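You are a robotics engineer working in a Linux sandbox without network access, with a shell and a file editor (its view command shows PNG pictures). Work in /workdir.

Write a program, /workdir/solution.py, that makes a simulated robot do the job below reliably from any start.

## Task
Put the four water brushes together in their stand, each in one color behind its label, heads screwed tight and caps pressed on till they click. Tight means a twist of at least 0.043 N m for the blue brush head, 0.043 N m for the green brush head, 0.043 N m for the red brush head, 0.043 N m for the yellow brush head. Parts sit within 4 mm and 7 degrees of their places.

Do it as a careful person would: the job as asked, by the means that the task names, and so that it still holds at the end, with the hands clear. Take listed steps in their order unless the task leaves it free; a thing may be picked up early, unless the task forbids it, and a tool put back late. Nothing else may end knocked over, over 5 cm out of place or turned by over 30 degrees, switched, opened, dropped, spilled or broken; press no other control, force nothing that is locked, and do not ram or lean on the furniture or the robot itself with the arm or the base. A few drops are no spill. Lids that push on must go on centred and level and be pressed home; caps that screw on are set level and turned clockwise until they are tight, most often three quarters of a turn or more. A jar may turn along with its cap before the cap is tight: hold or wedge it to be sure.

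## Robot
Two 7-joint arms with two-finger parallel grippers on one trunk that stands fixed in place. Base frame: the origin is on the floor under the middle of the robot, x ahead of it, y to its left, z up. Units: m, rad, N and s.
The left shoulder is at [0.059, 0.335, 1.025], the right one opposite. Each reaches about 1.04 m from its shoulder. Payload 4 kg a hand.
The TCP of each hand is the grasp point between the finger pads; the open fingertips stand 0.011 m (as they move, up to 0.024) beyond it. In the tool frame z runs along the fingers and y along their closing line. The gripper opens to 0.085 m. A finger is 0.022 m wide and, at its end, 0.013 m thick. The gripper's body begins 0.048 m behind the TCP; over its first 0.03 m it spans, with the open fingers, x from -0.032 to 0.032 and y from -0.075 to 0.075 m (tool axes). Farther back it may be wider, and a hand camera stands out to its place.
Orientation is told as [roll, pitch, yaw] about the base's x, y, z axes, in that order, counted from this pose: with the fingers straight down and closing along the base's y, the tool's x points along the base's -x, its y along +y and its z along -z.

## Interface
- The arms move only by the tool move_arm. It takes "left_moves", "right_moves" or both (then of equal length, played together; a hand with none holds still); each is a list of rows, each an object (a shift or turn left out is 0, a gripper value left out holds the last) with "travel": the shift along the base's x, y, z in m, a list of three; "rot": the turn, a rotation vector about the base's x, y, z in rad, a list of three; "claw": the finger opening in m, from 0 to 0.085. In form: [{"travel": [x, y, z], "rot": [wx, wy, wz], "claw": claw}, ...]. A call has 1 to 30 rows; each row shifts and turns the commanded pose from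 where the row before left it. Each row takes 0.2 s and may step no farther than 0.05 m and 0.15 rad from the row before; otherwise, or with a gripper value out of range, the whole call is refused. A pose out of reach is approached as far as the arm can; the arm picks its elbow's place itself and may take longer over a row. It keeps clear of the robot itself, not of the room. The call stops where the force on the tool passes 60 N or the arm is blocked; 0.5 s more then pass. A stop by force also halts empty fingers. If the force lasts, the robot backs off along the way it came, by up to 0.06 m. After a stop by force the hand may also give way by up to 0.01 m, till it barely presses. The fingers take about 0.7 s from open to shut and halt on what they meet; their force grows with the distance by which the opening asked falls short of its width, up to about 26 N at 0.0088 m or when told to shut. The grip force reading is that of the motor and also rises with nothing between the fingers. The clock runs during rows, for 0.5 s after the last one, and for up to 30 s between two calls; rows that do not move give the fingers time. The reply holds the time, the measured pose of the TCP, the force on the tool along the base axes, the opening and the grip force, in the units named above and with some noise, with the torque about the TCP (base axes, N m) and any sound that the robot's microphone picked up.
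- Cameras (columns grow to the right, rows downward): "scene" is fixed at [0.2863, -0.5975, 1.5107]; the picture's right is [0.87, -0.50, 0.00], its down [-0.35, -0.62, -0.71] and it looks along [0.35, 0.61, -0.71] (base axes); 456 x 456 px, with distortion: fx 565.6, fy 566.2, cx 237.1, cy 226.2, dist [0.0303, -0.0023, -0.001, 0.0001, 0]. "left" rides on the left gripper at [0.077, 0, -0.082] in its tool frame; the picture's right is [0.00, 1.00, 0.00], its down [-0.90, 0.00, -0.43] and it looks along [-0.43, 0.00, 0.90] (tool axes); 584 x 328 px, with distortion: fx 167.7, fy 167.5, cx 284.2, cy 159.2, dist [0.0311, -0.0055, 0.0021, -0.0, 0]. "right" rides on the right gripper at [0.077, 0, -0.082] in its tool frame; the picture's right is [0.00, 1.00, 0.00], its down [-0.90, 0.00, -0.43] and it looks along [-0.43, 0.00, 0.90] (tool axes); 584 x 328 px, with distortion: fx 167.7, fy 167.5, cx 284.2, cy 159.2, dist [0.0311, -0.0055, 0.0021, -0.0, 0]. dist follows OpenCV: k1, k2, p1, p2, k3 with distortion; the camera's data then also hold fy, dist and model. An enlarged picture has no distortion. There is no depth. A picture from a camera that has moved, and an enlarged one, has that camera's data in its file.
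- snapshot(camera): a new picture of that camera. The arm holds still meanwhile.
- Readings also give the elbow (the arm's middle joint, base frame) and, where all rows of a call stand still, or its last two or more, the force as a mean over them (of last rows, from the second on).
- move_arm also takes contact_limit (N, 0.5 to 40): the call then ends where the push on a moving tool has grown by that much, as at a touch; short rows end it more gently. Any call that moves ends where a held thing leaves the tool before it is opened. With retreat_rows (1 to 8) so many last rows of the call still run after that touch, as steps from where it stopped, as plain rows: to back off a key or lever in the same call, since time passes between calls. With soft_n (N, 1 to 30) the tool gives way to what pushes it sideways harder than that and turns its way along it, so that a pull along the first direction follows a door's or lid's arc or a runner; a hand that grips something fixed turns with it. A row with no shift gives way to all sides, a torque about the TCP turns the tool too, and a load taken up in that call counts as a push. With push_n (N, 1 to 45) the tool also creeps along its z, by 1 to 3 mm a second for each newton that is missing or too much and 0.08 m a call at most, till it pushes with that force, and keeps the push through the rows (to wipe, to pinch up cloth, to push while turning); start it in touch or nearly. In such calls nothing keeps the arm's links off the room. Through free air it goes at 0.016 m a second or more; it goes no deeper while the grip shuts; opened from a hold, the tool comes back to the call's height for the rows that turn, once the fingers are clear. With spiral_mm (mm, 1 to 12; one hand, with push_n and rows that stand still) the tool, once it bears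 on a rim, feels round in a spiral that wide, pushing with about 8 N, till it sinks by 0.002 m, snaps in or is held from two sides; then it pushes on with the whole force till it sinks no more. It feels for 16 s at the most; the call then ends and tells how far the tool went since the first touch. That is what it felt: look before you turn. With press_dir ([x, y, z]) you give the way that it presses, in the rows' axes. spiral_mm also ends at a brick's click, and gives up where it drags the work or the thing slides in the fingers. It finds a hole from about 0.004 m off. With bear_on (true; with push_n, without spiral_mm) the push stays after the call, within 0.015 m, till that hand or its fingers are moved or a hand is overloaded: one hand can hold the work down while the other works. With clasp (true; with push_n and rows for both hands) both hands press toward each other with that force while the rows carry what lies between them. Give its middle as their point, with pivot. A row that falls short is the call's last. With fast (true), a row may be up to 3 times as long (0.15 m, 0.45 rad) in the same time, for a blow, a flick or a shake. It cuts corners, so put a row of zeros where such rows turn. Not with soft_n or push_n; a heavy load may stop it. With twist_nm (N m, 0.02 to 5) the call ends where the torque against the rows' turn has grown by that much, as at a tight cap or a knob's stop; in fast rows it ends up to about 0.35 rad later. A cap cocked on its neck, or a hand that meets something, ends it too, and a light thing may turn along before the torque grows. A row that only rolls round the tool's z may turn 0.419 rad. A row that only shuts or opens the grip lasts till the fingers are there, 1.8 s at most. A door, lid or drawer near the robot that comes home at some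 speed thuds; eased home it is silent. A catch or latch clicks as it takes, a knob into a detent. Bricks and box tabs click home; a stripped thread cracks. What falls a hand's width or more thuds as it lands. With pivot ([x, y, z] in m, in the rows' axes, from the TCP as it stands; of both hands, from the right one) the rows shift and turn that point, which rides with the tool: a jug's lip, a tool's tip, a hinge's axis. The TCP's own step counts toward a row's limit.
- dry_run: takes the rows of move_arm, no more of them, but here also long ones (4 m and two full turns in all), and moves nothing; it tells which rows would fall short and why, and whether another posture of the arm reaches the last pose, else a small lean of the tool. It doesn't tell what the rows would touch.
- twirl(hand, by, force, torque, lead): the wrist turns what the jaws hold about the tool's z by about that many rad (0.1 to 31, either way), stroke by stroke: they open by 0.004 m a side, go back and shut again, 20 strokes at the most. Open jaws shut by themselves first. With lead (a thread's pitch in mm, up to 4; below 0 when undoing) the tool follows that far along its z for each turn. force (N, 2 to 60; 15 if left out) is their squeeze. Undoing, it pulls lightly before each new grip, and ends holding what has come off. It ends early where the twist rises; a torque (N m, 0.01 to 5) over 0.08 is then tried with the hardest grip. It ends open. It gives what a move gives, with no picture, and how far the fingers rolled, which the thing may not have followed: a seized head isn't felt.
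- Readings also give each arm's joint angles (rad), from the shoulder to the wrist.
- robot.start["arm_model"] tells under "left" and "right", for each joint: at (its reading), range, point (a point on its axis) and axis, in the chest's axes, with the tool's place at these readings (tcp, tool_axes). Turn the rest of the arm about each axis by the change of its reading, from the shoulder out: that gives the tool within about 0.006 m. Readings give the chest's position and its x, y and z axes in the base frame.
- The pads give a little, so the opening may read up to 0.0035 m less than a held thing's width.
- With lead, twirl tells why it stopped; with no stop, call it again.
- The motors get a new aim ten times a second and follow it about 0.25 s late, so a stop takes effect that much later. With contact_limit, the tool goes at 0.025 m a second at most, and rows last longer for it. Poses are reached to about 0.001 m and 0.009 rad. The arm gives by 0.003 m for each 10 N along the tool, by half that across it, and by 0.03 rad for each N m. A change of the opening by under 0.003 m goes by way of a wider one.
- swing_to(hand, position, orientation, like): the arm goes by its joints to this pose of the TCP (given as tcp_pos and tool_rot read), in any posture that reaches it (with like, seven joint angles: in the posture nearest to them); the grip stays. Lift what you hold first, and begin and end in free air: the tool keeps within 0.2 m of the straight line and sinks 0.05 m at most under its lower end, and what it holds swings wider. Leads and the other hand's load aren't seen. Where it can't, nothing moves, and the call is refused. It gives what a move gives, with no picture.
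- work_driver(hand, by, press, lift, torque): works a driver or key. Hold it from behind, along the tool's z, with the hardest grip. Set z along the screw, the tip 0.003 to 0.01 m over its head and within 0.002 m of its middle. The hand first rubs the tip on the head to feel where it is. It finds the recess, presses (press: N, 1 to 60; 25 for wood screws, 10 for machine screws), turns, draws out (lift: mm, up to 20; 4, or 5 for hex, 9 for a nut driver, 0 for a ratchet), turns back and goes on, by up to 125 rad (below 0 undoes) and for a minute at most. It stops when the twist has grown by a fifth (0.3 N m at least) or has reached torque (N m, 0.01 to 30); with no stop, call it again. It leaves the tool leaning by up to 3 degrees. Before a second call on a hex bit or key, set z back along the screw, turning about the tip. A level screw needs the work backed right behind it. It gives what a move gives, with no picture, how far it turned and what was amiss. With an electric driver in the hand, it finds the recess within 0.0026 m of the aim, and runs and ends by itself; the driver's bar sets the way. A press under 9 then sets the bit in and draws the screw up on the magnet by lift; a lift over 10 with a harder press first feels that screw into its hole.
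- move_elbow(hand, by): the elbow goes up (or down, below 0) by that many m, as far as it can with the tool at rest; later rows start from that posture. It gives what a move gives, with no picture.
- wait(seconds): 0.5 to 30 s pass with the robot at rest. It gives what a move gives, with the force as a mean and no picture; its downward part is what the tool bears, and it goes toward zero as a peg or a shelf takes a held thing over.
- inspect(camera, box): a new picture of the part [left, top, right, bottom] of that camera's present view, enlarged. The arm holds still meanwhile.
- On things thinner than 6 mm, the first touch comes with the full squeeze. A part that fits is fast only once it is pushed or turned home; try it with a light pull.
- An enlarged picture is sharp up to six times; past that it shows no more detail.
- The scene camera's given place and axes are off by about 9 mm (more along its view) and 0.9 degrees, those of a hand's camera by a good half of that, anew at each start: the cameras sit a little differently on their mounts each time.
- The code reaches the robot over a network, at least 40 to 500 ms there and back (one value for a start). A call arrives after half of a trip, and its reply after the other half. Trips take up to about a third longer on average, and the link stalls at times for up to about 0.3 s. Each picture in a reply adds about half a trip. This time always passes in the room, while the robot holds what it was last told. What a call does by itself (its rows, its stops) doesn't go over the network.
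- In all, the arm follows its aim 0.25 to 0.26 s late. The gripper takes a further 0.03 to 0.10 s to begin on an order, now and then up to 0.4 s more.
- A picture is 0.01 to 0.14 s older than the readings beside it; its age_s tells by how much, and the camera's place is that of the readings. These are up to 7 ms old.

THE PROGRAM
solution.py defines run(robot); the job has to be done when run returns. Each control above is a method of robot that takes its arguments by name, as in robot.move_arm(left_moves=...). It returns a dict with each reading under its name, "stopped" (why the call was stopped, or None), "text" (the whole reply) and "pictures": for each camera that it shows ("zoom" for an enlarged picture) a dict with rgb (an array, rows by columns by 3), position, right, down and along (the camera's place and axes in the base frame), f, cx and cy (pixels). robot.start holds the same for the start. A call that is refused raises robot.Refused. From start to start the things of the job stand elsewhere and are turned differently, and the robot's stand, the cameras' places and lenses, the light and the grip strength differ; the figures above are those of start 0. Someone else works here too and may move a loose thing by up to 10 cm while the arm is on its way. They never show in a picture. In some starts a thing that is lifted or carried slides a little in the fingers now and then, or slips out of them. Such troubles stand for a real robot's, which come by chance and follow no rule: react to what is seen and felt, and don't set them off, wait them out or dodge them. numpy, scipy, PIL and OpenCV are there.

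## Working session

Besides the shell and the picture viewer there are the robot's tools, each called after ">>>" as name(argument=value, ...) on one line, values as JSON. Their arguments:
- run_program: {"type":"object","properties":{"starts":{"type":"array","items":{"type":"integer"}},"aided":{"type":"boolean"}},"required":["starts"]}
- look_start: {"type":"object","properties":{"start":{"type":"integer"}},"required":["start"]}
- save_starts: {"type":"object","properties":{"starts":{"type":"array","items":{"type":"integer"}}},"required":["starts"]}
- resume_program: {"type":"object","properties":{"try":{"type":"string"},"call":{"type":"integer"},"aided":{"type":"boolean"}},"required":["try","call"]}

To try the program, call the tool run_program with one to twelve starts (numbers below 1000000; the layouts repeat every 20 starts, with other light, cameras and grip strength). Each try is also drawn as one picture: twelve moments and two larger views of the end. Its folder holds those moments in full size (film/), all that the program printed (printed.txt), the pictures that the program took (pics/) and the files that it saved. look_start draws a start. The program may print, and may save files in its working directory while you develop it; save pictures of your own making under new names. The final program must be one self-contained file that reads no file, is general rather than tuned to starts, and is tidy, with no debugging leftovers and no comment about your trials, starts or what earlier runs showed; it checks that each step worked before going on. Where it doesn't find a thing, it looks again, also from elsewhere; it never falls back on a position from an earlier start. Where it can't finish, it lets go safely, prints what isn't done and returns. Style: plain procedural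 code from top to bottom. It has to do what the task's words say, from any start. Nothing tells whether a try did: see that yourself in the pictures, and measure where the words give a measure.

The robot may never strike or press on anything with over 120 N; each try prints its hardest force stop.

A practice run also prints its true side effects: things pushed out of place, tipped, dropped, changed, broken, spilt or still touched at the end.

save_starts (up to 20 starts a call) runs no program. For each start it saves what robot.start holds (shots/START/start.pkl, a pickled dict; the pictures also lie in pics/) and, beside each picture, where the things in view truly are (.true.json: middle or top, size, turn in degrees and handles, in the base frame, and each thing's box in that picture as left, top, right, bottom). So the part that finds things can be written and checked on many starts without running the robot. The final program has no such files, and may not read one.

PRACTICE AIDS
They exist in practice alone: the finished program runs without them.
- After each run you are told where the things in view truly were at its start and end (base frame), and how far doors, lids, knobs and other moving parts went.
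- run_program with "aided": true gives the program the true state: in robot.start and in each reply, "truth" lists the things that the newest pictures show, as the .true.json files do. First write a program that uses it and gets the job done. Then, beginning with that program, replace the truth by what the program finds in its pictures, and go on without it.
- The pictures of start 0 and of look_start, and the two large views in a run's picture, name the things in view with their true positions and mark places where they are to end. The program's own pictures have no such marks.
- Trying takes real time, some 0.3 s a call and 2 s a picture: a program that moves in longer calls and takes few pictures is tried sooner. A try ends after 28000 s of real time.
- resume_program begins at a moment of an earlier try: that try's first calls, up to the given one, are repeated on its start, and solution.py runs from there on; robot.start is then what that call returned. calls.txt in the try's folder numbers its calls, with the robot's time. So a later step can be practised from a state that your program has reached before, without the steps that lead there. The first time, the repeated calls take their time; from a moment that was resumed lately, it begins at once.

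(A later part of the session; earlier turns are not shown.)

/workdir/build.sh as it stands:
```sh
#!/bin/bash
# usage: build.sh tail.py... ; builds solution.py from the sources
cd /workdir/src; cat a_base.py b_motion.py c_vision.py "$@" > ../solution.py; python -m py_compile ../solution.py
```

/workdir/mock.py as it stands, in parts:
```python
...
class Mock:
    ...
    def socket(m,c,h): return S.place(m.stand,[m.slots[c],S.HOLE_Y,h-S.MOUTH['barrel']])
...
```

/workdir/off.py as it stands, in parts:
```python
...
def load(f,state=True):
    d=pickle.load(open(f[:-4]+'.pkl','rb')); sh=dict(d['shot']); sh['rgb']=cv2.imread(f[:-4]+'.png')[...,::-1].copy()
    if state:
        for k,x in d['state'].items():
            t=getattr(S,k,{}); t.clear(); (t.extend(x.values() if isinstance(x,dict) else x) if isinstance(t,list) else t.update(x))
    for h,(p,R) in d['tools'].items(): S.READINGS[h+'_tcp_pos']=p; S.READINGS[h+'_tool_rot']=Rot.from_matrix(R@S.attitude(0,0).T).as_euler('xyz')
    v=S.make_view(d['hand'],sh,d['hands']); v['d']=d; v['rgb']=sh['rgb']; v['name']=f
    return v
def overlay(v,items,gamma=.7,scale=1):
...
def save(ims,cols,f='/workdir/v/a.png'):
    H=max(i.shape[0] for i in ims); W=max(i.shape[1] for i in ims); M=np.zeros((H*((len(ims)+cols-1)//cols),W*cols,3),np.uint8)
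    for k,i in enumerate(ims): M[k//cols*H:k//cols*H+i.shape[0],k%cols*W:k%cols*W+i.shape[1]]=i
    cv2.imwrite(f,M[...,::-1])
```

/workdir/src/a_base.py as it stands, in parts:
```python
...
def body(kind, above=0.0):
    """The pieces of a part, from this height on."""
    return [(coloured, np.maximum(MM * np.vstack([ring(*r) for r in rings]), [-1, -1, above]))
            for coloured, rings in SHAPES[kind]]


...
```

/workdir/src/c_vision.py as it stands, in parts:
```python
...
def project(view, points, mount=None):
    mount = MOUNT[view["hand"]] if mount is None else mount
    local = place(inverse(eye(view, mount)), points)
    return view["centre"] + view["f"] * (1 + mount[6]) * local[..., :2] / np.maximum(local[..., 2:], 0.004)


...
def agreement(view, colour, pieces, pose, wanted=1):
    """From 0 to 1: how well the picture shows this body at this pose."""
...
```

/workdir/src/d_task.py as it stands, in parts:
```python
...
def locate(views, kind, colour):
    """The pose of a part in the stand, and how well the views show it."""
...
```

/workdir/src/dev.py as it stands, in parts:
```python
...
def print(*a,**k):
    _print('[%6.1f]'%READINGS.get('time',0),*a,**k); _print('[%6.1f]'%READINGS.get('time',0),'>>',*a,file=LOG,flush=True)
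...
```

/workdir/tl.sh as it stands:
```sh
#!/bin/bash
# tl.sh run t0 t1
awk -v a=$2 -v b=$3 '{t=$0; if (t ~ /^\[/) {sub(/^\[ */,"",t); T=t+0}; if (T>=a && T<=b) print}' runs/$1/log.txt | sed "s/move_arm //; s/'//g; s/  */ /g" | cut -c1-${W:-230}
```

```bash
cd /workdir; sed -n 300,600p src/d_task.py; cat src/dev.py off.py ed.py
```

```text
    watcher, off_jaws = OTHER[hand], 30 if kind == "head" else 0
    bearings = sorted(180 - SIDE[watcher] * np.arange(25, 110, 10),
                      key=lambda bearing: abs(abs(wrap(bearing - yaws[0] - 90, 180)) - off_jaws))
    reserved = [tool_for(socket(colour, height)[0], grip, yaw) for yaw in yaws[::3] + yaws[-1:]
                for height in (MOUTH[kind] + HOVER, SEAT[kind], SEAT[kind] + WITHDRAWAL)]
    elevation = 16 if kind == "barrel" else 11
    look(watcher, stack_points(colour, kind), np.roll(bearings, -2 * attempt), elevation, 0.19, reserved)


def watch_picture(hand, kind, colour):
    return picture(OTHER[hand], stack_points(colour, kind), 0.014)


# ---------------------------------------------------------------- putting a part in its place

def measure_grip(hand, view):
    """Finds how the part lies between the pads, where it may have slid."""
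    part, tool = LOAD[hand], tool_pose(hand)
    pieces = body(part["kind"])
    pose = fit_pose([(view, part["colour"], pieces)], compose(tool, part["grip"]), (tool[1] * [3, 0.2, 3]).T * MM,
                    6 * tool[1][:, 1], 5 * MM, place(tool, 0.015 * UP))
    if agreement(view, part["colour"], pieces, pose) < 0.28:
        raise Setback("it is not to be made out between the fingers")
    part["grip"] = compose(inverse(tool), pose)


def aim(hand, first_view, attempt):
    """Brings the part in the hand just over its place; gives that point and the yaws to work in."""
    part = LOAD[hand]
    kind, colour = part["kind"], part["colour"]
    for _ in range(3):
        yaws = yaws_at_stand(hand, kind, colour, part["grip"])
        if not yaws:
            give_back(hand)
            raise Setback("it lies badly in the fingers")
        watch(hand, kind, colour, part["grip"], yaws, attempt)
        if not travel(hand, tool_for(socket(colour, MOUTH[kind] + HOVER)[0], part["grip"], yaws[0])):
            raise Setback(f"the {hand} hand finds no way to the stand")
        views = [first_view, watch_picture(hand, kind, colour)]
        if not fit_stand(views, 2 * MM) and kind == "barrel":
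            raise Setback("the stand has shifted")
        expected = place(tool_pose(hand), part["grip"][0])
        measure_grip(hand, views[1])
        if np.linalg.norm(place(tool_pose(hand), part["grip"][0]) - expected) < 3 * MM:
            break
    mouth = socket(colour, MOUTH[kind])[0]
    if kind != "barrel":
        below = KINDS[KINDS.index(kind) - 1]
        pose, score = locate(views, below, colour)
        if score < 0.4:
            raise Setback(f"the {below} is not to be made out")
        mouth = place(pose, (MOUTH[kind] - SEAT[below]) * UP)
    move_to(hand, tool_for(mouth + 3 * MM * UP, part["grip"], yaws[0]), 0.01, may_stop=True, contact_limit=4)
    settle(hand, tool_for(mouth + 2 * MM * UP, part["grip"], yaws[0]), 0.55 * MM)
    return mouth, yaws


def held_bottom(hand):
    return place(tool_pose(hand), LOAD[hand]["grip"][0])


def press(hand, force, rows, **options):
    return play(hand, [{}] * rows, may_stop=True, push_n=force, press_dir=[0, 0, -1], **options)


def enter(hand, mouth):
    """Lowers the part in the hand until it is caught in its place, or else lifts it again."""
    kind = LOAD[hand]["kind"]

    def caught():
        return mouth[2] - held_bottom(hand)[2] > CAUGHT[kind]

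    if kind != "head":
        move_by(hand, (SEAT[kind] - MOUTH[kind] + 4 * MM) * UP, 0.004, may_stop=True, contact_limit=4)
    if not caught():
        press(hand, 4, 10)
    if not caught():
        press(hand, 8, 2, spiral_mm=3)
    if not caught():
        move_by(hand, (mouth[2] + HOVER - held_bottom(hand)[2]) * UP, 0.01)
        raise Setback("it did not go into its place")


def take_hold(hand, kind, colour, first_view, attempt):
    """Grips a part that is in its place but not yet home; gives the yaws to work in."""
    tilt = min(TILTS, key=lambda tilt: placing_cost(hand, kind, colour, tilt))
    grip = inverse(holding(kind, 90, tilt))
    yaws = yaws_at_stand(hand, kind, colour, grip)
    if not yaws:
        raise Setback(f"the {hand} hand does not reach it")
    watch(hand, kind, colour, grip, yaws, attempt)
    views = [first_view, watch_picture(hand, kind, colour)]
    fit_stand(views, 2 * MM)
    pose = locate(views, kind, colour)[0]
    tool = tool_for(pose[0], grip, yaws[0])
    hover_over(hand, kind, tool)
    close_on(hand, {"kind": kind, "colour": colour, "grip": grip, "score": 1}, tool)
    return yaws


def swivel(hand, centre, degrees, step, **options):
    """Turns the tool about the vertical through a point; tells whether that was stopped."""
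    count = int(abs(degrees) / step) + 1
    rows = [{"rot": [0, 0, np.radians(degrees) / count]}] * count
    return play(hand, rows, may_stop=True, pivot=(centre - tool_pose(hand)[0]).tolist(), **options)["stopped"]


def twist(hand, centre, count):
    """The mean torque on the tool about the vertical through a point."""
    replies = [call("wait", seconds=0.5) for _ in range(count)]
    arm = tool_pose(hand)[0] - centre
    return np.mean([reply[hand + "_wrist_torque"][2] + np.cross(arm, reply[hand + "_mean force"])[2]
                    for reply in replies])


def snug(hand):
    """Turns the head on in small steps, then the whole brush square again; gives the torque that was reached."""
    centre = held_bottom(hand)
    for _ in range(12):
        if (torque := twist(hand, centre, 2)) > 2.3 * TIGHT and (torque := twist(hand, centre, 5)) > 2.1 * TIGHT:
            break
        swivel(hand, centre, -2, 3)
    else:
        torque = twist(hand, centre, 6)
    swivel(hand, centre, PLAY + 1, 3)
    return torque


def screw(hand, yaws):
    """Turns the head clockwise, stroke by stroke, until it is tight; one that jams high up is turned back."""
    part, stroke = LOAD[hand], yaws[0] - yaws[-1]
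    axis, tilt = held_bottom(hand), arccos(-tool_pose(hand)[1][2, 2])
    seat = socket(part["colour"], SEAT["head"])[0][2]
    if stroke < 30 or tilt > 45:
        raise Setback("it needs another grip to be turned")
    for _ in range(int(2000 / stroke) + 1):
        stopped = swivel(hand, held_bottom(hand), -stroke, 8.4, twist_nm=2 * TIGHT, push_n=2.5, press_dir=[0, 0, -1])
        axis[2] = max(held_bottom(hand)[2], seat)
        if not stopped:
            set_opening(hand, WIDTH["head"] + GAP)
        elif axis[2] < seat + 2.5 * MM:
            torque = snug(hand)
            set_opening(hand, WIDTH["head"] + GAP)
            if torque - twist(hand, axis, 6) > 1.6 * TIGHT:
                return
        swivel(hand, axis, (yaws[0] - yaw_of(tool_pose(hand)[1]) + 90) % 360 - 90, 22, fast=True)
        settle(hand, tool_for(axis, part["grip"], yaws[0]), 0.8 * MM)
        set_opening(hand, 0.0)
        LOAD[hand] = part
    raise Setback("it does not get tight")


def press_home(hand):
    """Presses a barrel to the floor of its hole, or a cap on until it clicks."""
    kind, colour = LOAD[hand]["kind"], LOAD[hand]["colour"]
    forces, tolerance = ((5,), 3 * MM) if kind == "barrel" else ((7, 12, 18), MM)
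    for force in forces:
        heard = press(hand, force, 7)["text"]
        if "snap" in heard or "click" in heard:
            return
    if held_bottom(hand)[2] > socket(colour, SEAT[kind] + tolerance)[0][2]:
        raise Setback("it does not go home")


def check_home(hand, kind, colour):
    """Looks whether a part that was let go stays in its place."""
    view = watch_picture(hand, kind, colour)
    fit_stand([view], 3 * MM)
    pose, score = locate([view], kind, colour)
    if score < 0.45:
        pose, score = locate([check_stack(hand, colour)], kind, colour)
    if score < 0.45 or pose[0][2] > socket(colour, SEAT[kind] + 7 * MM)[0][2]:
        raise Setback("it does not look home")


def mount(kind, colour, attempt):
    """Puts a part into its place, fastens it, and looks whether it is home."""
    name, level = (kind, colour), KINDS.index(kind)
    points = [middle_of(part) for part in likeliest(name, LOOSE)] + [socket(colour)[0]]
    hand = next((side for side in SIDE if LOAD[side]), hand_near(points[0]))
    view = check_stack(OTHER[hand] if LOAD[hand] else hand, colour, 15 * wrap(attempt, 3))
    if STACKED[colour] < level:
        raise Setback("the part under it is missing")
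    if STACKED[colour] == level:
        hand = hand if LOAD[hand] else fetch(name, attempt)
        mouth, yaws = aim(hand, view, attempt)
        enter(hand, mouth)
        STACKED[colour] += 1
    else:
        yaws = take_hold(hand, kind, colour, view, attempt)
    try:
        if kind == "head":
            screw(hand, yaws)
        else:
            press_home(hand)
    finally:
        let_go(hand, kind)
    check_home(hand, kind, colour)
    DONE.add(name)


# ---------------------------------------------------------------- the whole job

def begin(robot):
    ROBOT["link"] = robot
    READINGS.update(robot.start)
    SCENE.update({"table": 0.76, "failed grips": []})
    STACKED.update(dict.fromkeys(COLOURS, 0))
    for hand in SIDE:
        shoulder = robot.start["arm_model"][hand]["point"][1]
        ROBOT[hand + " shoulder"] = robot.start["chest position"] + shoulder @ np.array(robot.start["chest axes"])
        MOUNT[hand], LOAD[hand] = np.zeros(7), None


def get_bearings():
    """Finds the stand, calibrates both cameras on its labels and looks over the parts on either side."""
    for hand in SIDE:
        set_opening(hand, WIDTH["barrel"] + GAP)
    park("right")
    find_stand("left")
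    for hand in SIDE:
        calibrate(hand)
        survey(hand, SCENE["stand"][0] + 0.3 * SIDE[hand] * ACROSS)


def complete(kind, colour):
    """Tries to get one part home, and leaves the hands empty."""
    below = [(lower, colour) for lower in KINDS[:KINDS.index(kind)]]
    for attempt in range(8):
        if (kind, colour) not in DONE and DONE.issuperset(below):
            try:
                mount(kind, colour, attempt)
            except Setback as setback:
                print(f"{colour} {kind}: {setback}")
    for hand in SIDE:
        if LOAD[hand] is not None:
            give_back(hand)


def assemble():
    """Mounts all parts, looks the brushes over, and makes up once for what is missing."""
    order = sorted(COLOURS, key=lambda colour: -socket(colour)[0][1])
    for _ in range(2):
        for kind, colour in itertools.product(KINDS, order):
            complete(kind, colour)
        for colour in reversed(order):
            check_stack("right", colour)
        if len(DONE) == len(KINDS) * len(COLOURS):
            return


def clear_away(hand):
    """Puts down what a hand still holds and takes it out of the way."""
    if LOAD[hand] is not None:
        give_back(hand)
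    park(hand)


def run(robot):
    begin(robot)
    try:
        get_bearings()
        assemble()
    except (Setback, robot.Refused) as setback:
        print(f"Stopping: {setback}")
    for hand in SIDE:
        try:
            clear_away(hand)
        except (Setback, robot.Refused) as setback:
            print(f"The {hand} hand stays where it is: {setback}")
    missing = [f"{colour} {kind}" for kind in KINDS for colour in COLOURS if (kind, colour) not in DONE]
    print("Not done: " + ", ".join(missing) if missing else "All four brushes are together.")


# ======================= dev harness (not in the final program)
import pickle, time, traceback, copy, os
np.set_printoptions(precision=4,suppress=True,linewidth=220)
TRUTH={}; DEV={'n':0,'calls':0}; LOG=open('log.txt','w')
_print=print
def print(*a,**k):
    _print('[%6.1f]'%READINGS.get('time',0),*a,**k); _print('[%6.1f]'%READINGS.get('time',0),'>>',*a,file=LOG,flush=True)
def log(*a): _print('[%6.1f]'%READINGS.get('time',0),*a,file=LOG,flush=True)
_call=call
def call(control,**kw):
    DEV['calls']+=1
    try: r=_call(control,**kw)
    except Exception as e: log(DEV['calls'],control,'RAISED',repr(e),READINGS.get('stopped'),np.degrees(kw.get('like',0)).round()); raise
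    for t in r.get('truth',[]) or []: TRUTH[t['name']]=t
    h='left' if 'left_moves' in kw else 'right' if 'right_moves' in kw else kw.get('hand') or kw.get('camera') or DEV.get('h','right')
    DEV['h']=h
    extra=[l for l in r.get('text','').split('\n') if not l.startswith(('left_','right_','chest','time','stopped in')) and 'joints allow' not in l]
    opts={k:(np.round(v,4).tolist() if k=='pivot' else v) for k,v in kw.items() if not k.endswith('_moves') and k not in('hand','position','orientation','like','press_dir')}
    who=[f.name for f in traceback.extract_stack()[:-1] if f.name not in('call','play','move_to','move_by','<genexpr>','<listcomp>','g')][-2:]
    if control in('dry_run','inspect'):
        if control=='inspect' or 'fall short' in r['text']: log(DEV['calls'],control,who,h,opts,str(extra)[:400] if control=='dry_run' else '')
    else:
        p,R=tool_pose(h)
        log(DEV['calls'],control,who,h,len(kw.get(h+'_moves',[])),opts,'p',p,'yaw %.0f tilt %.0f'%(yaw_of(R),np.degrees(np.arcsin(-R[2,0]))),'F',r[h+'_wrist_force'],'M',r[h+'_wrist_torque'],'w',r[h+'_width'],'j',np.round(r[h+'_joint angles'],1).tolist(),('STOP '+r['stopped'][:150]) if r['stopped'] else '',str(extra)[:300] if extra else '')
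    return r
_make_view=make_view
def make_view(hand,shot,hands):
    v=_make_view(hand,shot,hands); DEV['n']+=1; v['id']=DEV['n']
    who=[f.name for f in traceback.extract_stack()[:-1] if f.name not in('picture','watch_picture','<genexpr>','<listcomp>','g')][-1]
    name='v%03d_%s_%s'%(DEV['n'],who,hand); log('   VIEW',name,'skew',_mm(v['told'][0]-shot['position']))
    d=dict(hand=hand,shot={k:x for k,x in shot.items() if k!='rgb'},hands=hands,truth=dict(TRUTH),tools={h:tool_pose(h) for h in SIDE},
           state=dict(MOUNT=MOUNT,SCENE=SCENE,LOOSE=LOOSE,STACKED=STACKED,LOAD=LOAD,DONE=DONE),time=READINGS['time'],calls=DEV['calls'])
    pickle.dump(d,open(name+'.pkl','wb')); cv2.imwrite(name+'.png',shot['rgb'][...,::-1])
    return v
def _hook(name,after):
    f=globals()[name]
    def g(*a,**k):
        t=time.process_time(); r=f(*a,**k)
        try: log('   #',name,'(%.1fs)'%(time.process_time()-t),after(r,*a,**k))
        except Exception as e: log('   # hook error',name,repr(e))
        return r
    g.__name__=name; globals()[name]=g
def _mm(v): return (1000*np.asarray(v)).round(1).tolist()
def _tru(kind,colour):
    t=TRUTH.get(f'{colour} brush {kind}'); return t and (t['centre'],t['foot_top_z'],t['tilt'],t['yaw'])
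def _lean(p): return np.degrees(p[1][:2,2]).round(1).tolist()
def _parts(r,view,centre,radius):
    return 'r %.3f'%radius+''.join('\n        %s %s mid %s axis %s floor %.1f score %.2f true %s'%(p['kind'],p['colour'],_mm(place(p['pose'],LENGTH[p['kind']]/2*UP)),p['pose'][1][:,2].round(2).tolist(),1000*(p['floor']-SCENE['table']),p['score'],_tru(p['kind'],p['colour'])) for p in r)
_hook('spot_parts',_parts)
_hook('fit_stand',lambda r,views,reach:(bool(r),[round(float(stand_agreement(v,SCENE["stand"])),2) for v in views],_mm(SCENE['stand'][0]),round(float(azimuth(SCENE['stand'][1][:,0])),2),TRUTH.get('water brush stand',{}).get('centre'),TRUTH.get('water brush stand',{}).get('yaw')))
_hook('calibrate',lambda r,h:(h,_mm(MOUNT[h]),_mm(SCENE['stand'][0]),round(float(azimuth(SCENE['stand'][1][:,0])),2),list(SCENE['slots'])))
_hook('locate',lambda r,views,kind,colour:(kind,colour,len(views),'rel',_mm(place(inverse(socket(colour,SEAT[kind])),place(r[0],(.03*UP if kind=='barrel' else 0*UP)))-(.03*UP if kind=='barrel' else 0)),'lean',_lean(r[0]),'score %.2f'%r[1]))
_hook('choose_grip',lambda r,h,part,view:(h,_mm(r[0][0]),round(yaw_of(r[0][1])),'tilt',round(np.degrees(np.arcsin(-r[0][1][2,0]))),'peg',peg_risk(view,part,r[0]),'room',_mm(clearance(r[0],hand_boxes(WIDTH[part['kind']]+GAP),obstacles(part)))))
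def _st(r,view,part):
    seen=fit_part(view,part['kind'],part['colour'],part['pose'])
    return (bool(r),'share %.2f'%view['paint'][part['colour']][draw(view,body(part['kind']),part['pose'])==1].mean(),'agree %.2f'%agreement(view,part['colour'],body(part['kind']),part['pose']),'fit %.2f'%seen['score'],_mm(middle_of(seen)-middle_of(part)),'angle %.0f'%arccos(abs(unit(eye(view)[0]-middle_of(part))@part['pose'][1][:,2])))
_hook('still_there',_st)
_mg=measure_grip
def measure_grip(hand,view):
    part=LOAD[hand]; g=part['grip']
    try: _mg(hand,view)
    finally:
        n=part['grip']; pose=compose(tool_pose(hand),n)
        log('   # measure_grip',part['kind'],part['colour'],'shift',_mm(n[0]-g[0]),'turn %.1f'%np.degrees(rotvec(n[1]@g[1].T)[1]),'score %.2f'%agreement(view,part['colour'],body(part['kind']),pose),'bottom',_mm(pose[0]),'true',_tru(part['kind'],part['colour']))
_hook('aim',lambda r,h,v,n:('mouth',_mm(r[0]),'bottom-mouth',_mm(held_bottom(h)-r[0]),'yaws',round(r[1][0]),round(r[1][-1])))
_hook('enter',lambda r,h,mouth:_mm(held_bottom(h)-mouth))
_hook('press',lambda r,h,*a,**k:_mm(held_bottom(h)-socket(LOAD[h]['colour'],SEAT[LOAD[h]['kind']])[0]))
_hook('swivel',lambda r,h,*a,**k:LOAD[h] and _mm(held_bottom(h)-socket(LOAD[h]['colour'],SEAT['head'])[0]))
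_hook('twist',lambda r,h,c,n:(round(r,3),n))
_mount=mount
class Abort(BaseException): pass
def mount(kind,colour,attempt):
    if attempt>=DEV.get('limit',99): raise Abort('too many setbacks')
    log('=== MOUNT',kind,colour,attempt); _mount(kind,colour,attempt); log('=== OK',kind,colour,_tru(kind,colour))
_run=run
def run(robot):
    for t in robot.start.get('truth',[]) or []: TRUTH[t['name']]=t
    try: _run(robot)
    except Abort as e: print('ABORT',e)
    finally: log('cpu',time.process_time())
DEV['limit']=5
import sys,pickle,glob,numpy as np,cv2,os,copy
sys.path.insert(0,'/workdir')
import solution as S
from scipy.spatial.transform import Rotation as Rot
np.set_printoptions(precision=3,suppress=True,linewidth=220)
def load(f,state=True):
    d=pickle.load(open(f[:-4]+'.pkl','rb')); sh=dict(d['shot']); sh['rgb']=cv2.imread(f[:-4]+'.png')[...,::-1].copy()
    if state:
        for k,x in d['state'].items():
            t=getattr(S,k,{}); t.clear(); (t.extend(x.values() if isinstance(x,dict) else x) if isinstance(t,list) else t.update(x))
    for h,(p,R) in d['tools'].items(): S.READINGS[h+'_tcp_pos']=p; S.READINGS[h+'_tool_rot']=Rot.from_matrix(R@S.attitude(0,0).T).as_euler('xyz')
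    v=S.make_view(d['hand'],sh,d['hands']); v['d']=d; v['rgb']=sh['rgb']; v['name']=f
    return v
def overlay(v,items,gamma=.7,scale=1):
    im=(255*(v['rgb']/255.)**gamma).astype(np.uint8); im=cv2.resize(im,None,fx=scale,fy=scale,interpolation=cv2.INTER_CUBIC)
    for pieces,pose,col in items:
        P=[(c,S.place(pose,p)) for c,p in pieces]; px=[S.project(v,p) for _,p in P]; m=S.draw(v,pieces,pose)
        for w in (1,2):
            b,n=S.outline(m,px,w)
            for q in b@np.vstack(px):
                x,y=((q+.5)*scale-.5).round().astype(int); im[y:y+1,x:x+1]=col
    return im
def save(ims,cols,f='/workdir/v/a.png'):
    H=max(i.shape[0] for i in ims); W=max(i.shape[1] for i in ims); M=np.zeros((H*((len(ims)+cols-1)//cols),W*cols,3),np.uint8)
    for k,i in enumerate(ims): M[k//cols*H:k//cols*H+i.shape[0],k%cols*W:k%cols*W+i.shape[1]]=i
    cv2.imwrite(f,M[...,::-1])
a='/workdir/src/a_base.py'; b='/workdir/src/b_motion.py'; c='/workdir/src/c_vision.py'; d='/workdir/src/d_task.py'; dev='/workdir/src/dev.py'; mock='/workdir/mock.py'
def sub(path, old, new, count=1):
    s=open(path).read()
    assert old in s, (path, old[:60])
    open(path,'w').write(s.replace(old,new,count))
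def cut(path, start, end, new):
    s=open(path).read(); i=s.index(start); j=s.index(end,i) if end else len(s)
    open(path,'w').write(s[:i]+new+s[j:])
```

```bash
cd /workdir; ls runs | tail -30; for s in 12 16 2; do echo "== $s"; grep -n ">>" runs/018_start$s/log.txt | cut -c1-200; done
```

```text
013_start4
014_start4
014_start5
015_start0
015_start1
015_start11
015_start4
015_start5
015_start7
016_start11
017_start11
018_start10
018_start11
018_start12
018_start13
018_start14
018_start15
018_start16
018_start2
018_start3
018_start6
018_start8
018_start9
m0
m1
m11
m18
m4
m5
m7
== 12
147:[ 183.7] >> blue barrel: it does not look home
326:[ 393.2] >> red barrel: it does not look home
451:[ 553.5] >> blue head: the left hand finds no way out
461:[ 559.6] >> blue head: the left hand finds no way out
471:[ 566.3] >> blue head: the left hand finds no way out
498:[ 595.5] >> blue head: the left hand finds no way to it
508:[ 601.6] >> blue head: the left hand finds no way out
509:[ 601.6] >> ABORT too many setbacks
== 16
339:[ 416.2] >> blue head: the left hand finds no way out
349:[ 423.2] >> blue head: the left hand finds no way out
359:[ 429.5] >> blue head: the left hand finds no way out
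385:[ 461.6] >> blue head: the left hand finds no way to it
395:[ 468.0] >> blue head: the left hand finds no way out
396:[ 468.0] >> ABORT too many setbacks
== 2
200:[ 242.2] >> green barrel: it does not look home
376:[ 448.0] >> blue head: the left hand finds no way out
1211:[1417.4] >> All four brushes are together.
```

```bash
cd /workdir; W=260 ./tl.sh 018_start16 395 470 | grep -v "^ " | head -80
```

```text
[ 395.1] 191 [let_go, set_opening] left 1 {} p [ 0.6114 -0.1481 0.833 ] yaw -177 tilt -55 F [0.2, -0.1, 0.8] M [0.01, 0.0, 0.02] w 0.0329 j [1.1, 1.0, 0.1, 1.4, 1.4, 0.7, -2.2] 
[ 396.5] 192 [mount, let_go] left 3 {} p [ 0.6118 -0.1479 0.8863] yaw -177 tilt -55 F [0.7, -0.6, 0.1] M [0.02, 0.02, 0.02] w 0.0329 j [1.1, 0.9, 0.1, 1.4, 1.3, 0.8, -2.0] 
[ 397.8] 193 wait [watch_picture, picture] left 0 {seconds: 0.5} p [ 0.6118 -0.1482 0.8862] yaw -177 tilt -55 F [-1.5, -0.3, 0.0] M [0.02, 0.02, 0.01] w 0.0329 j [1.1, 0.9, 0.1, 1.4, 1.3, 0.8, -2.0] 
[ 397.8] 194 inspect [watch_picture, picture] right {camera: right, box: [289, 74, 438, 158]} 
[ 397.8] VIEW v038_check_home_right skew [0.6, 0.3, 0.0]
[ 397.8] # fit_stand (0.2s) (True, [0.87], [612.4, -57.4, 802.0], -87.43, [0.612, -0.057, 0.781], -87.0)
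[ 397.8] # locate (0.2s) (barrel, yellow, 1, rel, [-0.9, 0.7, 0.5], lean, [0.1, 1.3], score 0.82)
[ 397.8] === OK barrel yellow ([0.624, -0.147, 0.817], [0.772, 0.862], 0, 93.0)
[ 397.8] === MOUNT head blue 0
[ 403.3] 195 [look, travel] right 7 {} p [ 0.6681 -0.224 1.106 ] yaw 75 tilt 60 F [1.0, 0.9, -0.1] M [0.03, 0.03, 0.03] w 0.0334 j [-0.3, 0.7, 0.0, 1.2, -1.1, 1.4, -1.3] 
[ 405.9] 196 swing_to [travel, swing] right 0 {} p [ 0.5667 -0.0531 1.0515] yaw -269 tilt 28 F [0.3, 0.2, 0.1] M [-0.02, -0.01, 0.02] w 0.0334 j [0.2, 0.7, 0.0, 1.0, -0.5, 1.5, -1.8] 
[ 408.7] 197 swing_to [travel, swing] right 0 {} p [0.496 0.0542 1.0672] yaw 90 tilt -0 F [-0.1, -0.1, 1.1] M [0.03, -0.02, -0.02] w 0.0334 j [0.7, 0.7, -0.0, 0.8, 0.0, 1.7, -2.3] 
[ 415.0] 198 [look, travel] right 7 {contact_limit: 6} p [0.4961 0.0539 0.9292] yaw 90 tilt -0 F [0.2, 0.1, 0.3] M [-0.03, 0.04, 0.0] w 0.0334 j [0.7, 0.7, 0.0, 1.2, -0.0, 1.3, -2.3] 
[ 416.2] 199 wait [check_stack, picture] right 0 {seconds: 0.5} p [0.4963 0.0539 0.9295] yaw 90 tilt -0 F [0.3, -1.0, -0.3] M [0.0, 0.01, 0.0] w 0.0334 j [0.7, 0.7, 0.0, 1.2, -0.0, 1.3, -2.3] 
[ 416.2] 200 inspect [check_stack, picture] right {camera: right, box: [29, 31, 282, 174]} 
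[ 416.2] VIEW v039_check_stack_right skew [0.6, 0.3, 0.2]
[ 416.2] # fit_stand (0.2s) (True, [0.93], [612.4, -58.1, 802.0], -87.44, [0.612, -0.057, 0.781], -87.0)
[ 416.2] # locate (0.2s) (cap, blue, 1, rel, [-0.6, -3.0, -5.5], lean, [-1.5, 0.2], score 0.00)
[ 416.2] # locate (0.2s) (head, blue, 1, rel, [1.9, -1.2, -4.8], lean, [-0.6, -1.1], score 0.09)
[ 416.2] # locate (0.2s) (barrel, blue, 1, rel, [-0.4, 1.3, -2.9], lean, [1.7, 0.7], score 0.77)
[ 416.2] >> blue head: the left hand finds no way out
[ 416.2] === MOUNT head blue 1
[ 421.9] 201 swing_to [travel, swing] right 0 {} p [0.5493 0.0568 0.9622] yaw 60 tilt 20 F [-0.4, -0.2, 0.0] M [0.0, 0.0, 0.01] w 0.0334 j [0.6, 0.6, 0.0, 1.4, -0.2, 0.9, -2.6] 
[ 423.2] 202 wait [check_stack, picture] right 0 {seconds: 0.5} p [0.549 0.0571 0.9617] yaw 60 tilt 20 F [-0.1, 0.8, -0.1] M [0.02, -0.02, -0.01] w 0.0334 j [0.6, 0.6, 0.0, 1.4, -0.2, 0.9, -2.6] 
[ 423.2] 203 inspect [check_stack, picture] right {camera: right, box: [77, 4, 363, 164]} 
[ 423.2] VIEW v040_check_stack_right skew [0.2, 0.1, 0.0]
[ 423.2] # fit_stand (0.2s) (True, [0.92], [612.1, -58.1, 802.0], -87.38, [0.612, -0.057, 0.781], -87.0)
[ 423.2] # locate (0.2s) (cap, blue, 1, rel, [1.2, -2.3, -5.1], lean, [-1.1, -0.6], score 0.00)
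[ 423.2] # locate (0.2s) (head, blue, 1, rel, [0.9, -1.4, -4.7], lean, [-0.8, -0.6], score 0.08)
[ 423.2] # locate (0.2s) (barrel, blue, 1, rel, [-0.2, 1.0, -2.8], lean, [1.5, 0.6], score 0.71)
[ 423.2] >> blue head: the left hand finds no way out
[ 423.2] === MOUNT head blue 2
[ 428.2] 204 swing_to [travel, swing] right 0 {} p [0.4816 0.0877 0.9602] yaw 60 tilt 20 F [0.5, 0.9, -0.1] M [-0.12, 0.01, -0.02] w 0.0334 j [0.7, 0.5, 0.0, 1.5, -0.2, 0.8, -2.7] 
[ 429.5] 205 wait [check_stack, picture] right 0 {seconds: 0.5} p [0.4822 0.0866 0.9603] yaw 60 tilt 20 F [-0.2, 0.6, -0.2] M [0.01, 0.01, 0.01] w 0.0334 j [0.7, 0.5, 0.0, 1.5, -0.2, 0.8, -2.7] 
[ 429.5] 206 inspect [check_stack, picture] right {camera: right, box: [15, 14, 295, 171]} 
[ 429.5] VIEW v041_check_stack_right skew [0.7, 0.0, 0.4]
[ 429.5] # fit_stand (0.2s) (True, [0.92], [612.8, -58.3, 802.0], -87.37, [0.612, -0.057, 0.781], -87.0)
[ 429.5] # locate (0.2s) (cap, blue, 1, rel, [-2.1, -3.4, -8.8], lean, [-1.7, 0.9], score 0.00)
[ 429.5] # locate (0.2s) (head, blue, 1, rel, [-0.6, -3.0, -6.4], lean, [-1.7, 0.1], score 0.13)
[ 429.5] # locate (0.2s) (barrel, blue, 1, rel, [0.1, 0.6, -0.4], lean, [0.3, 0.1], score 0.81)
[ 429.5] >> blue head: the left hand finds no way out
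[ 429.5] === MOUNT head blue 3
[ 435.0] 207 swing_to [travel, swing] right 0 {} p [0.5194 0.0625 0.9451] yaw 75 tilt 10 F [0.0, 0.0, 0.1] M [0.0, 0.0, 0.0] w 0.0334 j [0.6, 0.7, -0.0, 1.2, -0.1, 1.1, -2.4] 
[ 436.3] 208 wait [check_stack, picture] right 0 {seconds: 0.5} p [0.5192 0.0627 0.9452] yaw 75 tilt 10 F [0.8, -0.2, 0.1] M [-0.03, 0.0, 0.0] w 0.0334 j [0.7, 0.7, -0.0, 1.2, -0.1, 1.1, -2.4] 
[ 436.3] 209 inspect [check_stack, picture] right {camera: right, box: [49, 15, 329, 172]} 
[ 436.3] VIEW v042_check_stack_right skew [0.0, 0.4, 0.1]
[ 436.3] # fit_stand (0.3s) (True, [0.92], [612.1, -58.1, 802.0], -87.41, [0.612, -0.057, 0.781], -87.0)
[ 436.3] # locate (0.2s) (cap, blue, 1, rel, [1.1, -2.3, -5.1], lean, [-1.1, -0.6], score 0.00)
[ 436.3] # locate (0.2s) (head, blue, 1, rel, [1.8, -0.8, -5.2], lean, [-0.4, -1.0], score 0.08)
[ 436.3] # locate (0.2s) (barrel, blue, 1, rel, [-0.3, 1.1, -2.4], lean, [1.2, 0.5], score 0.76)
[ 444.7] 210 swing_to [travel, swing] left 0 {} p [ 0.5918 -0.2228 0.8981] yaw -266 tilt 0 F [-0.3, -0.1, 1.0] M [0.04, -0.02, -0.02] w 0.0329 j [1.1, 1.0, 0.0, 1.0, 1.0, 1.0, -0.2] 
[ 451.2] 211 swing_to [travel, swing] left 0 {} p [ 0.5276 -0.307 0.8953] yaw 0 tilt 40 F [-0.8, 0.4, 0.1] M [0.0, 0.03, -0.04] w 0.0329 j [1.2, 1.1, -0.0, 0.6, 0.7, 1.2, 1.7] 
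[ 452.6] 212 wait [examine, picture] left 0 {seconds: 0.5} p [ 0.5274 -0.3071 0.8953] yaw 0 tilt 40 F [-0.6, -1.3, -0.1] M [0.0, 0.01, 0.0] w 0.0329 j [1.2, 1.1, -0.0, 0.6, 0.7, 1.2, 1.7] 
[ 452.6] 213 inspect [examine, picture] left {camera: left, box: [131, 0, 444, 176]} 
[ 452.6] VIEW v043_examine_left skew [0.8, -0.3, -0.3]
[ 452.6] # spot_parts (2.4s) r 0.080
[ 456.8] 214 wait [examine, picture] left 0 {seconds: 0.5} p [ 0.5274 -0.3071 0.8953] yaw 0 tilt 40 F [0.3, -0.5, 1.0] M [-0.01, -0.02, 0.02] w 0.0329 j [1.2, 1.1, -0.0, 0.6, 0.7, 1.2, 1.7] 
[ 456.8] 215 inspect [examine, picture] left {camera: left, box: [189, 25, 382, 134]} 
[ 456.8] VIEW v044_examine_left skew [0.8, -0.3, -0.3]
[ 456.8] # spot_parts (0.9s) r 0.020
[ 456.8] # choose_grip (1.8s) (left, [527.6, -303.3, 801.2], 90, tilt, -22, peg, np.float64(0.2), room, 14.4)
[ 461.6] 216 [hover_over, set_opening] left 1 {} p [ 0.5275 -0.3071 0.8953] yaw 0 tilt 40 F [-0.3, 0.7, -0.7] M [0.02, 0.02, 0.01] w 0.0315 j [1.2, 1.1, -0.0, 0.6, 0.7, 1.2, 1.7] 
[ 461.6] >> blue head: the left hand finds no way to it
[ 461.6] === MOUNT head blue 4
[ 466.7] 217 swing_to [travel, swing] right 0 {} p [ 0.5165 -0.0227 0.9635] yaw 75 tilt 40 F [-0.9, 0.4, 0.6] M [0.0, -0.03, -0.03] w 0.0334 j [0.3, 0.4, -0.0, 1.8, -1.0, 0.7, -1.4] 
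[ 468.0] 218 wait [check_stack, picture] right 0 {seconds: 0.5} p [ 0.5164 -0.0225 0.9634] yaw 75 tilt 40 F [0.6, -0.5, 0.1] M [0.04, 0.0, 0.05] w 0.0334 j [0.3, 0.4, -0.0, 1.8, -1.0, 0.7, -1.4] 
[ 468.0] 219 inspect [check_stack, picture] right {camera: right, box: [86, 21, 360, 174]} 
[ 468.0] VIEW v045_check_stack_right skew [0.0, 0.4, 0.1]
[ 468.0] # fit_stand (0.3s) (True, [0.92], [612.1, -57.8, 802.0], -87.41, [0.612, -0.057, 0.781], -87.0)
[ 468.0] # locate (0.3s) (cap, blue, 1, rel, [0.0, 0.0, 0.0], lean, [0.0, 0.0], score 0.00)
[ 468.0] # locate (0.2s) (head, blue, 1, rel, [1.8, -2.1, -8.6], lean, [-1.1, -1.1], score 0.17)
[ 468.0] # locate (0.3s) (barrel, blue, 1, rel, [-1.5, 1.9, -2.5], lean, [1.7, 1.9], score 0.75)
[ 468.0] >> blue head: the left hand finds no way out
[ 468.0] >> ABORT too many setbacks
[ 468.0] cpu 59.113893091
```

```bash
cd /workdir; for s in 2 3 6 10 11 12 15; do echo "== $s"; grep -B7 "does not look home" runs/018_start$s/log.txt | grep -v "move_arm\|swing_to\| wait \|inspect" | cut -c1-200; done
```

```text
== 2
[ 242.2]    VIEW v025_check_home_right skew [-0.1, -0.9, -0.2]
[ 242.2]    # fit_stand (0.2s) (True, [0.87], [556.4, 39.8, 802.2], -92.97, [0.556, 0.04, 0.781], -93.0)
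[ 242.2]    # locate (0.2s) ('barrel', 'green', 1, 'rel', [-0.3, 0.1, 8.9], 'lean', [-0.0, 0.2], 'score 0.73')
[ 242.2] >> green barrel: it does not look home
== 3
[ 251.4]    VIEW v025_check_home_right skew [-0.6, -0.9, -0.3]
[ 251.4]    # fit_stand (0.2s) (True, [0.86], [555.6, 9.2, 802.2], -82.7, [0.555, 0.009, 0.781], -83.0)
[ 251.4]    # locate (0.2s) ('barrel', 'green', 1, 'rel', [-1.6, 0.2, 7.9], 'lean', [0.4, 1.5], 'score 0.71')
[ 251.4] >> green barrel: it does not look home
--
[ 389.3]    VIEW v034_check_home_right skew [-0.7, -0.8, -0.2]
[ 389.3]    # fit_stand (0.2s) (True, [0.8], [555.4, 9.1, 802.2], -82.78, [0.555, 0.009, 0.781], -83.0)
[ 389.3]    # locate (0.2s) ('barrel', 'red', 1, 'rel', [-0.2, 0.5, 7.7], 'lean', [0.2, 0.2], 'score 0.78')
[ 389.3] >> red barrel: it does not look home
== 6
[ 230.7]    VIEW v025_check_home_right skew [0.2, 0.4, -0.4]
[ 230.7]    # fit_stand (0.2s) (True, [0.89], [581.7, -60.5, 802.4], -90.98, [0.581, -0.06, 0.781], -91.0)
[ 230.7]    # locate (0.3s) ('barrel', 'green', 1, 'rel', [-1.0, 0.1, 8.8], 'lean', [0.2, 1.0], 'score 0.75')
[ 230.7] >> green barrel: it does not look home
== 10
[ 248.8]    VIEW v025_check_home_right skew [0.6, -0.2, 0.0]
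[ 248.8]    # fit_stand (0.2s) (True, [0.89], [594.3, -12.8, 802.1], -88.2, [0.594, -0.013, 0.781], -88.0)
[ 248.8]    # locate (0.2s) ('barrel', 'green', 1, 'rel', [4.6, 1.1, 10.4], 'lean', [0.5, -3.9], 'score 0.71')
[ 248.8] >> green barrel: it does not look home
== 11
[ 345.4]    VIEW v036_check_home_right skew [-0.0, -1.3, 0.3]
[ 345.4]    # fit_stand (0.2s) (True, [0.88], [683.3, -1.2, 802.3], -103.55, [0.683, -0.002, 0.781], -104.0)
[ 345.4]    # locate (0.2s) ('barrel', 'red', 1, 'rel', [-1.4, 0.6, 8.0], 'lean', [-0.2, 1.2], 'score 0.76')
[ 345.4] >> red barrel: it does not look home
== 12
[ 183.7]    VIEW v019_check_home_right skew [0.8, -0.4, -0.2]
[ 183.7]    # fit_stand (0.1s) (True, [0.81], [560.9, -46.8, 801.9], -97.75, [0.56, -0.045, 0.781], -98.0)
[ 183.7]    # locate (0.2s) ('barrel', 'blue', 1, 'rel', [-4.4, -0.1, 8.0], 'lean', [0.0, 3.8], 'score 0.75')
[ 183.7] >> blue barrel: it does not look home
--
[ 393.2]    VIEW v034_check_home_right skew [0.7, -0.3, -0.0]
[ 393.2]    # fit_stand (0.3s) (True, [0.82], [560.3, -46.1, 801.9], -97.64, [0.56, -0.045, 0.781], -98.0)
[ 393.2]    # locate (0.2s) ('barrel', 'red', 1, 'rel', [-0.8, 0.8, 8.6], 'lean', [-0.4, 0.7], 'score 0.74')
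[ 393.2] >> red barrel: it does not look home
== 15
[ 224.7]    VIEW v025_check_home_right skew [-0.1, 0.1, 0.1]
[ 224.7]    # fit_stand (0.2s) (True, [0.92], [658.4, -3.6, 802.0], -90.88, [0.659, -0.004, 0.781], -90.0)
[ 224.7]    # locate (0.2s) ('barrel', 'green', 1, 'rel', [-0.2, 0.7, 9.5], 'lean', [0.4, 0.3], 'score 0.73')
[ 224.7] >> green barrel: it does not look home
--
[ 304.2]    VIEW v030_check_home_left skew [0.8, 0.5, -0.2]
[ 304.2]    # fit_stand (0.2s) (True, [0.9], [658.7, -4.4, 802.0], -90.75, [0.659, -0.004, 0.781], -90.0)
[ 304.2]    # locate (0.2s) ('barrel', 'green', 1, 'rel', [4.1, 2.4, 9.2], 'lean', [1.8, -3.6], 'score 0.58')
[ 304.2] >> green barrel: it does not look home
```

```bash
cd /workdir; ./build.sh d_task.py; cat > e.py <<'E'
from off import *
ims=[]
for f,col in (('018_start2/v025_check_home_right','green'),('018_start3/v034_check_home_right','red'),('018_start12/v019_check_home_right','blue'),('018_start15/v025_check_home_right','green')):
    v=load('runs/'+f+'.png'); p,s=S.locate([v],'barrel',col); pcs=S.body('barrel',.036)
    print(S.agreement(v,col,pcs,S.socket(col)),s)
    im=overlay(v,[(pcs,p,(255,255,255)),(pcs,S.socket(col),(255,0,255))],scale=2)
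    c=S.project(v,S.socket(col,.07)[0])*2; x=int(np.clip(c[0]-250,0,im.shape[1]-500)); ims.append(im[:,x:x+500])
save(ims,4)
E
python e.py
```

```text
0.6775993 0.7232367
0.68918765 0.7892064
0.44040155 0.74619704
0.08532952 0.724283
```

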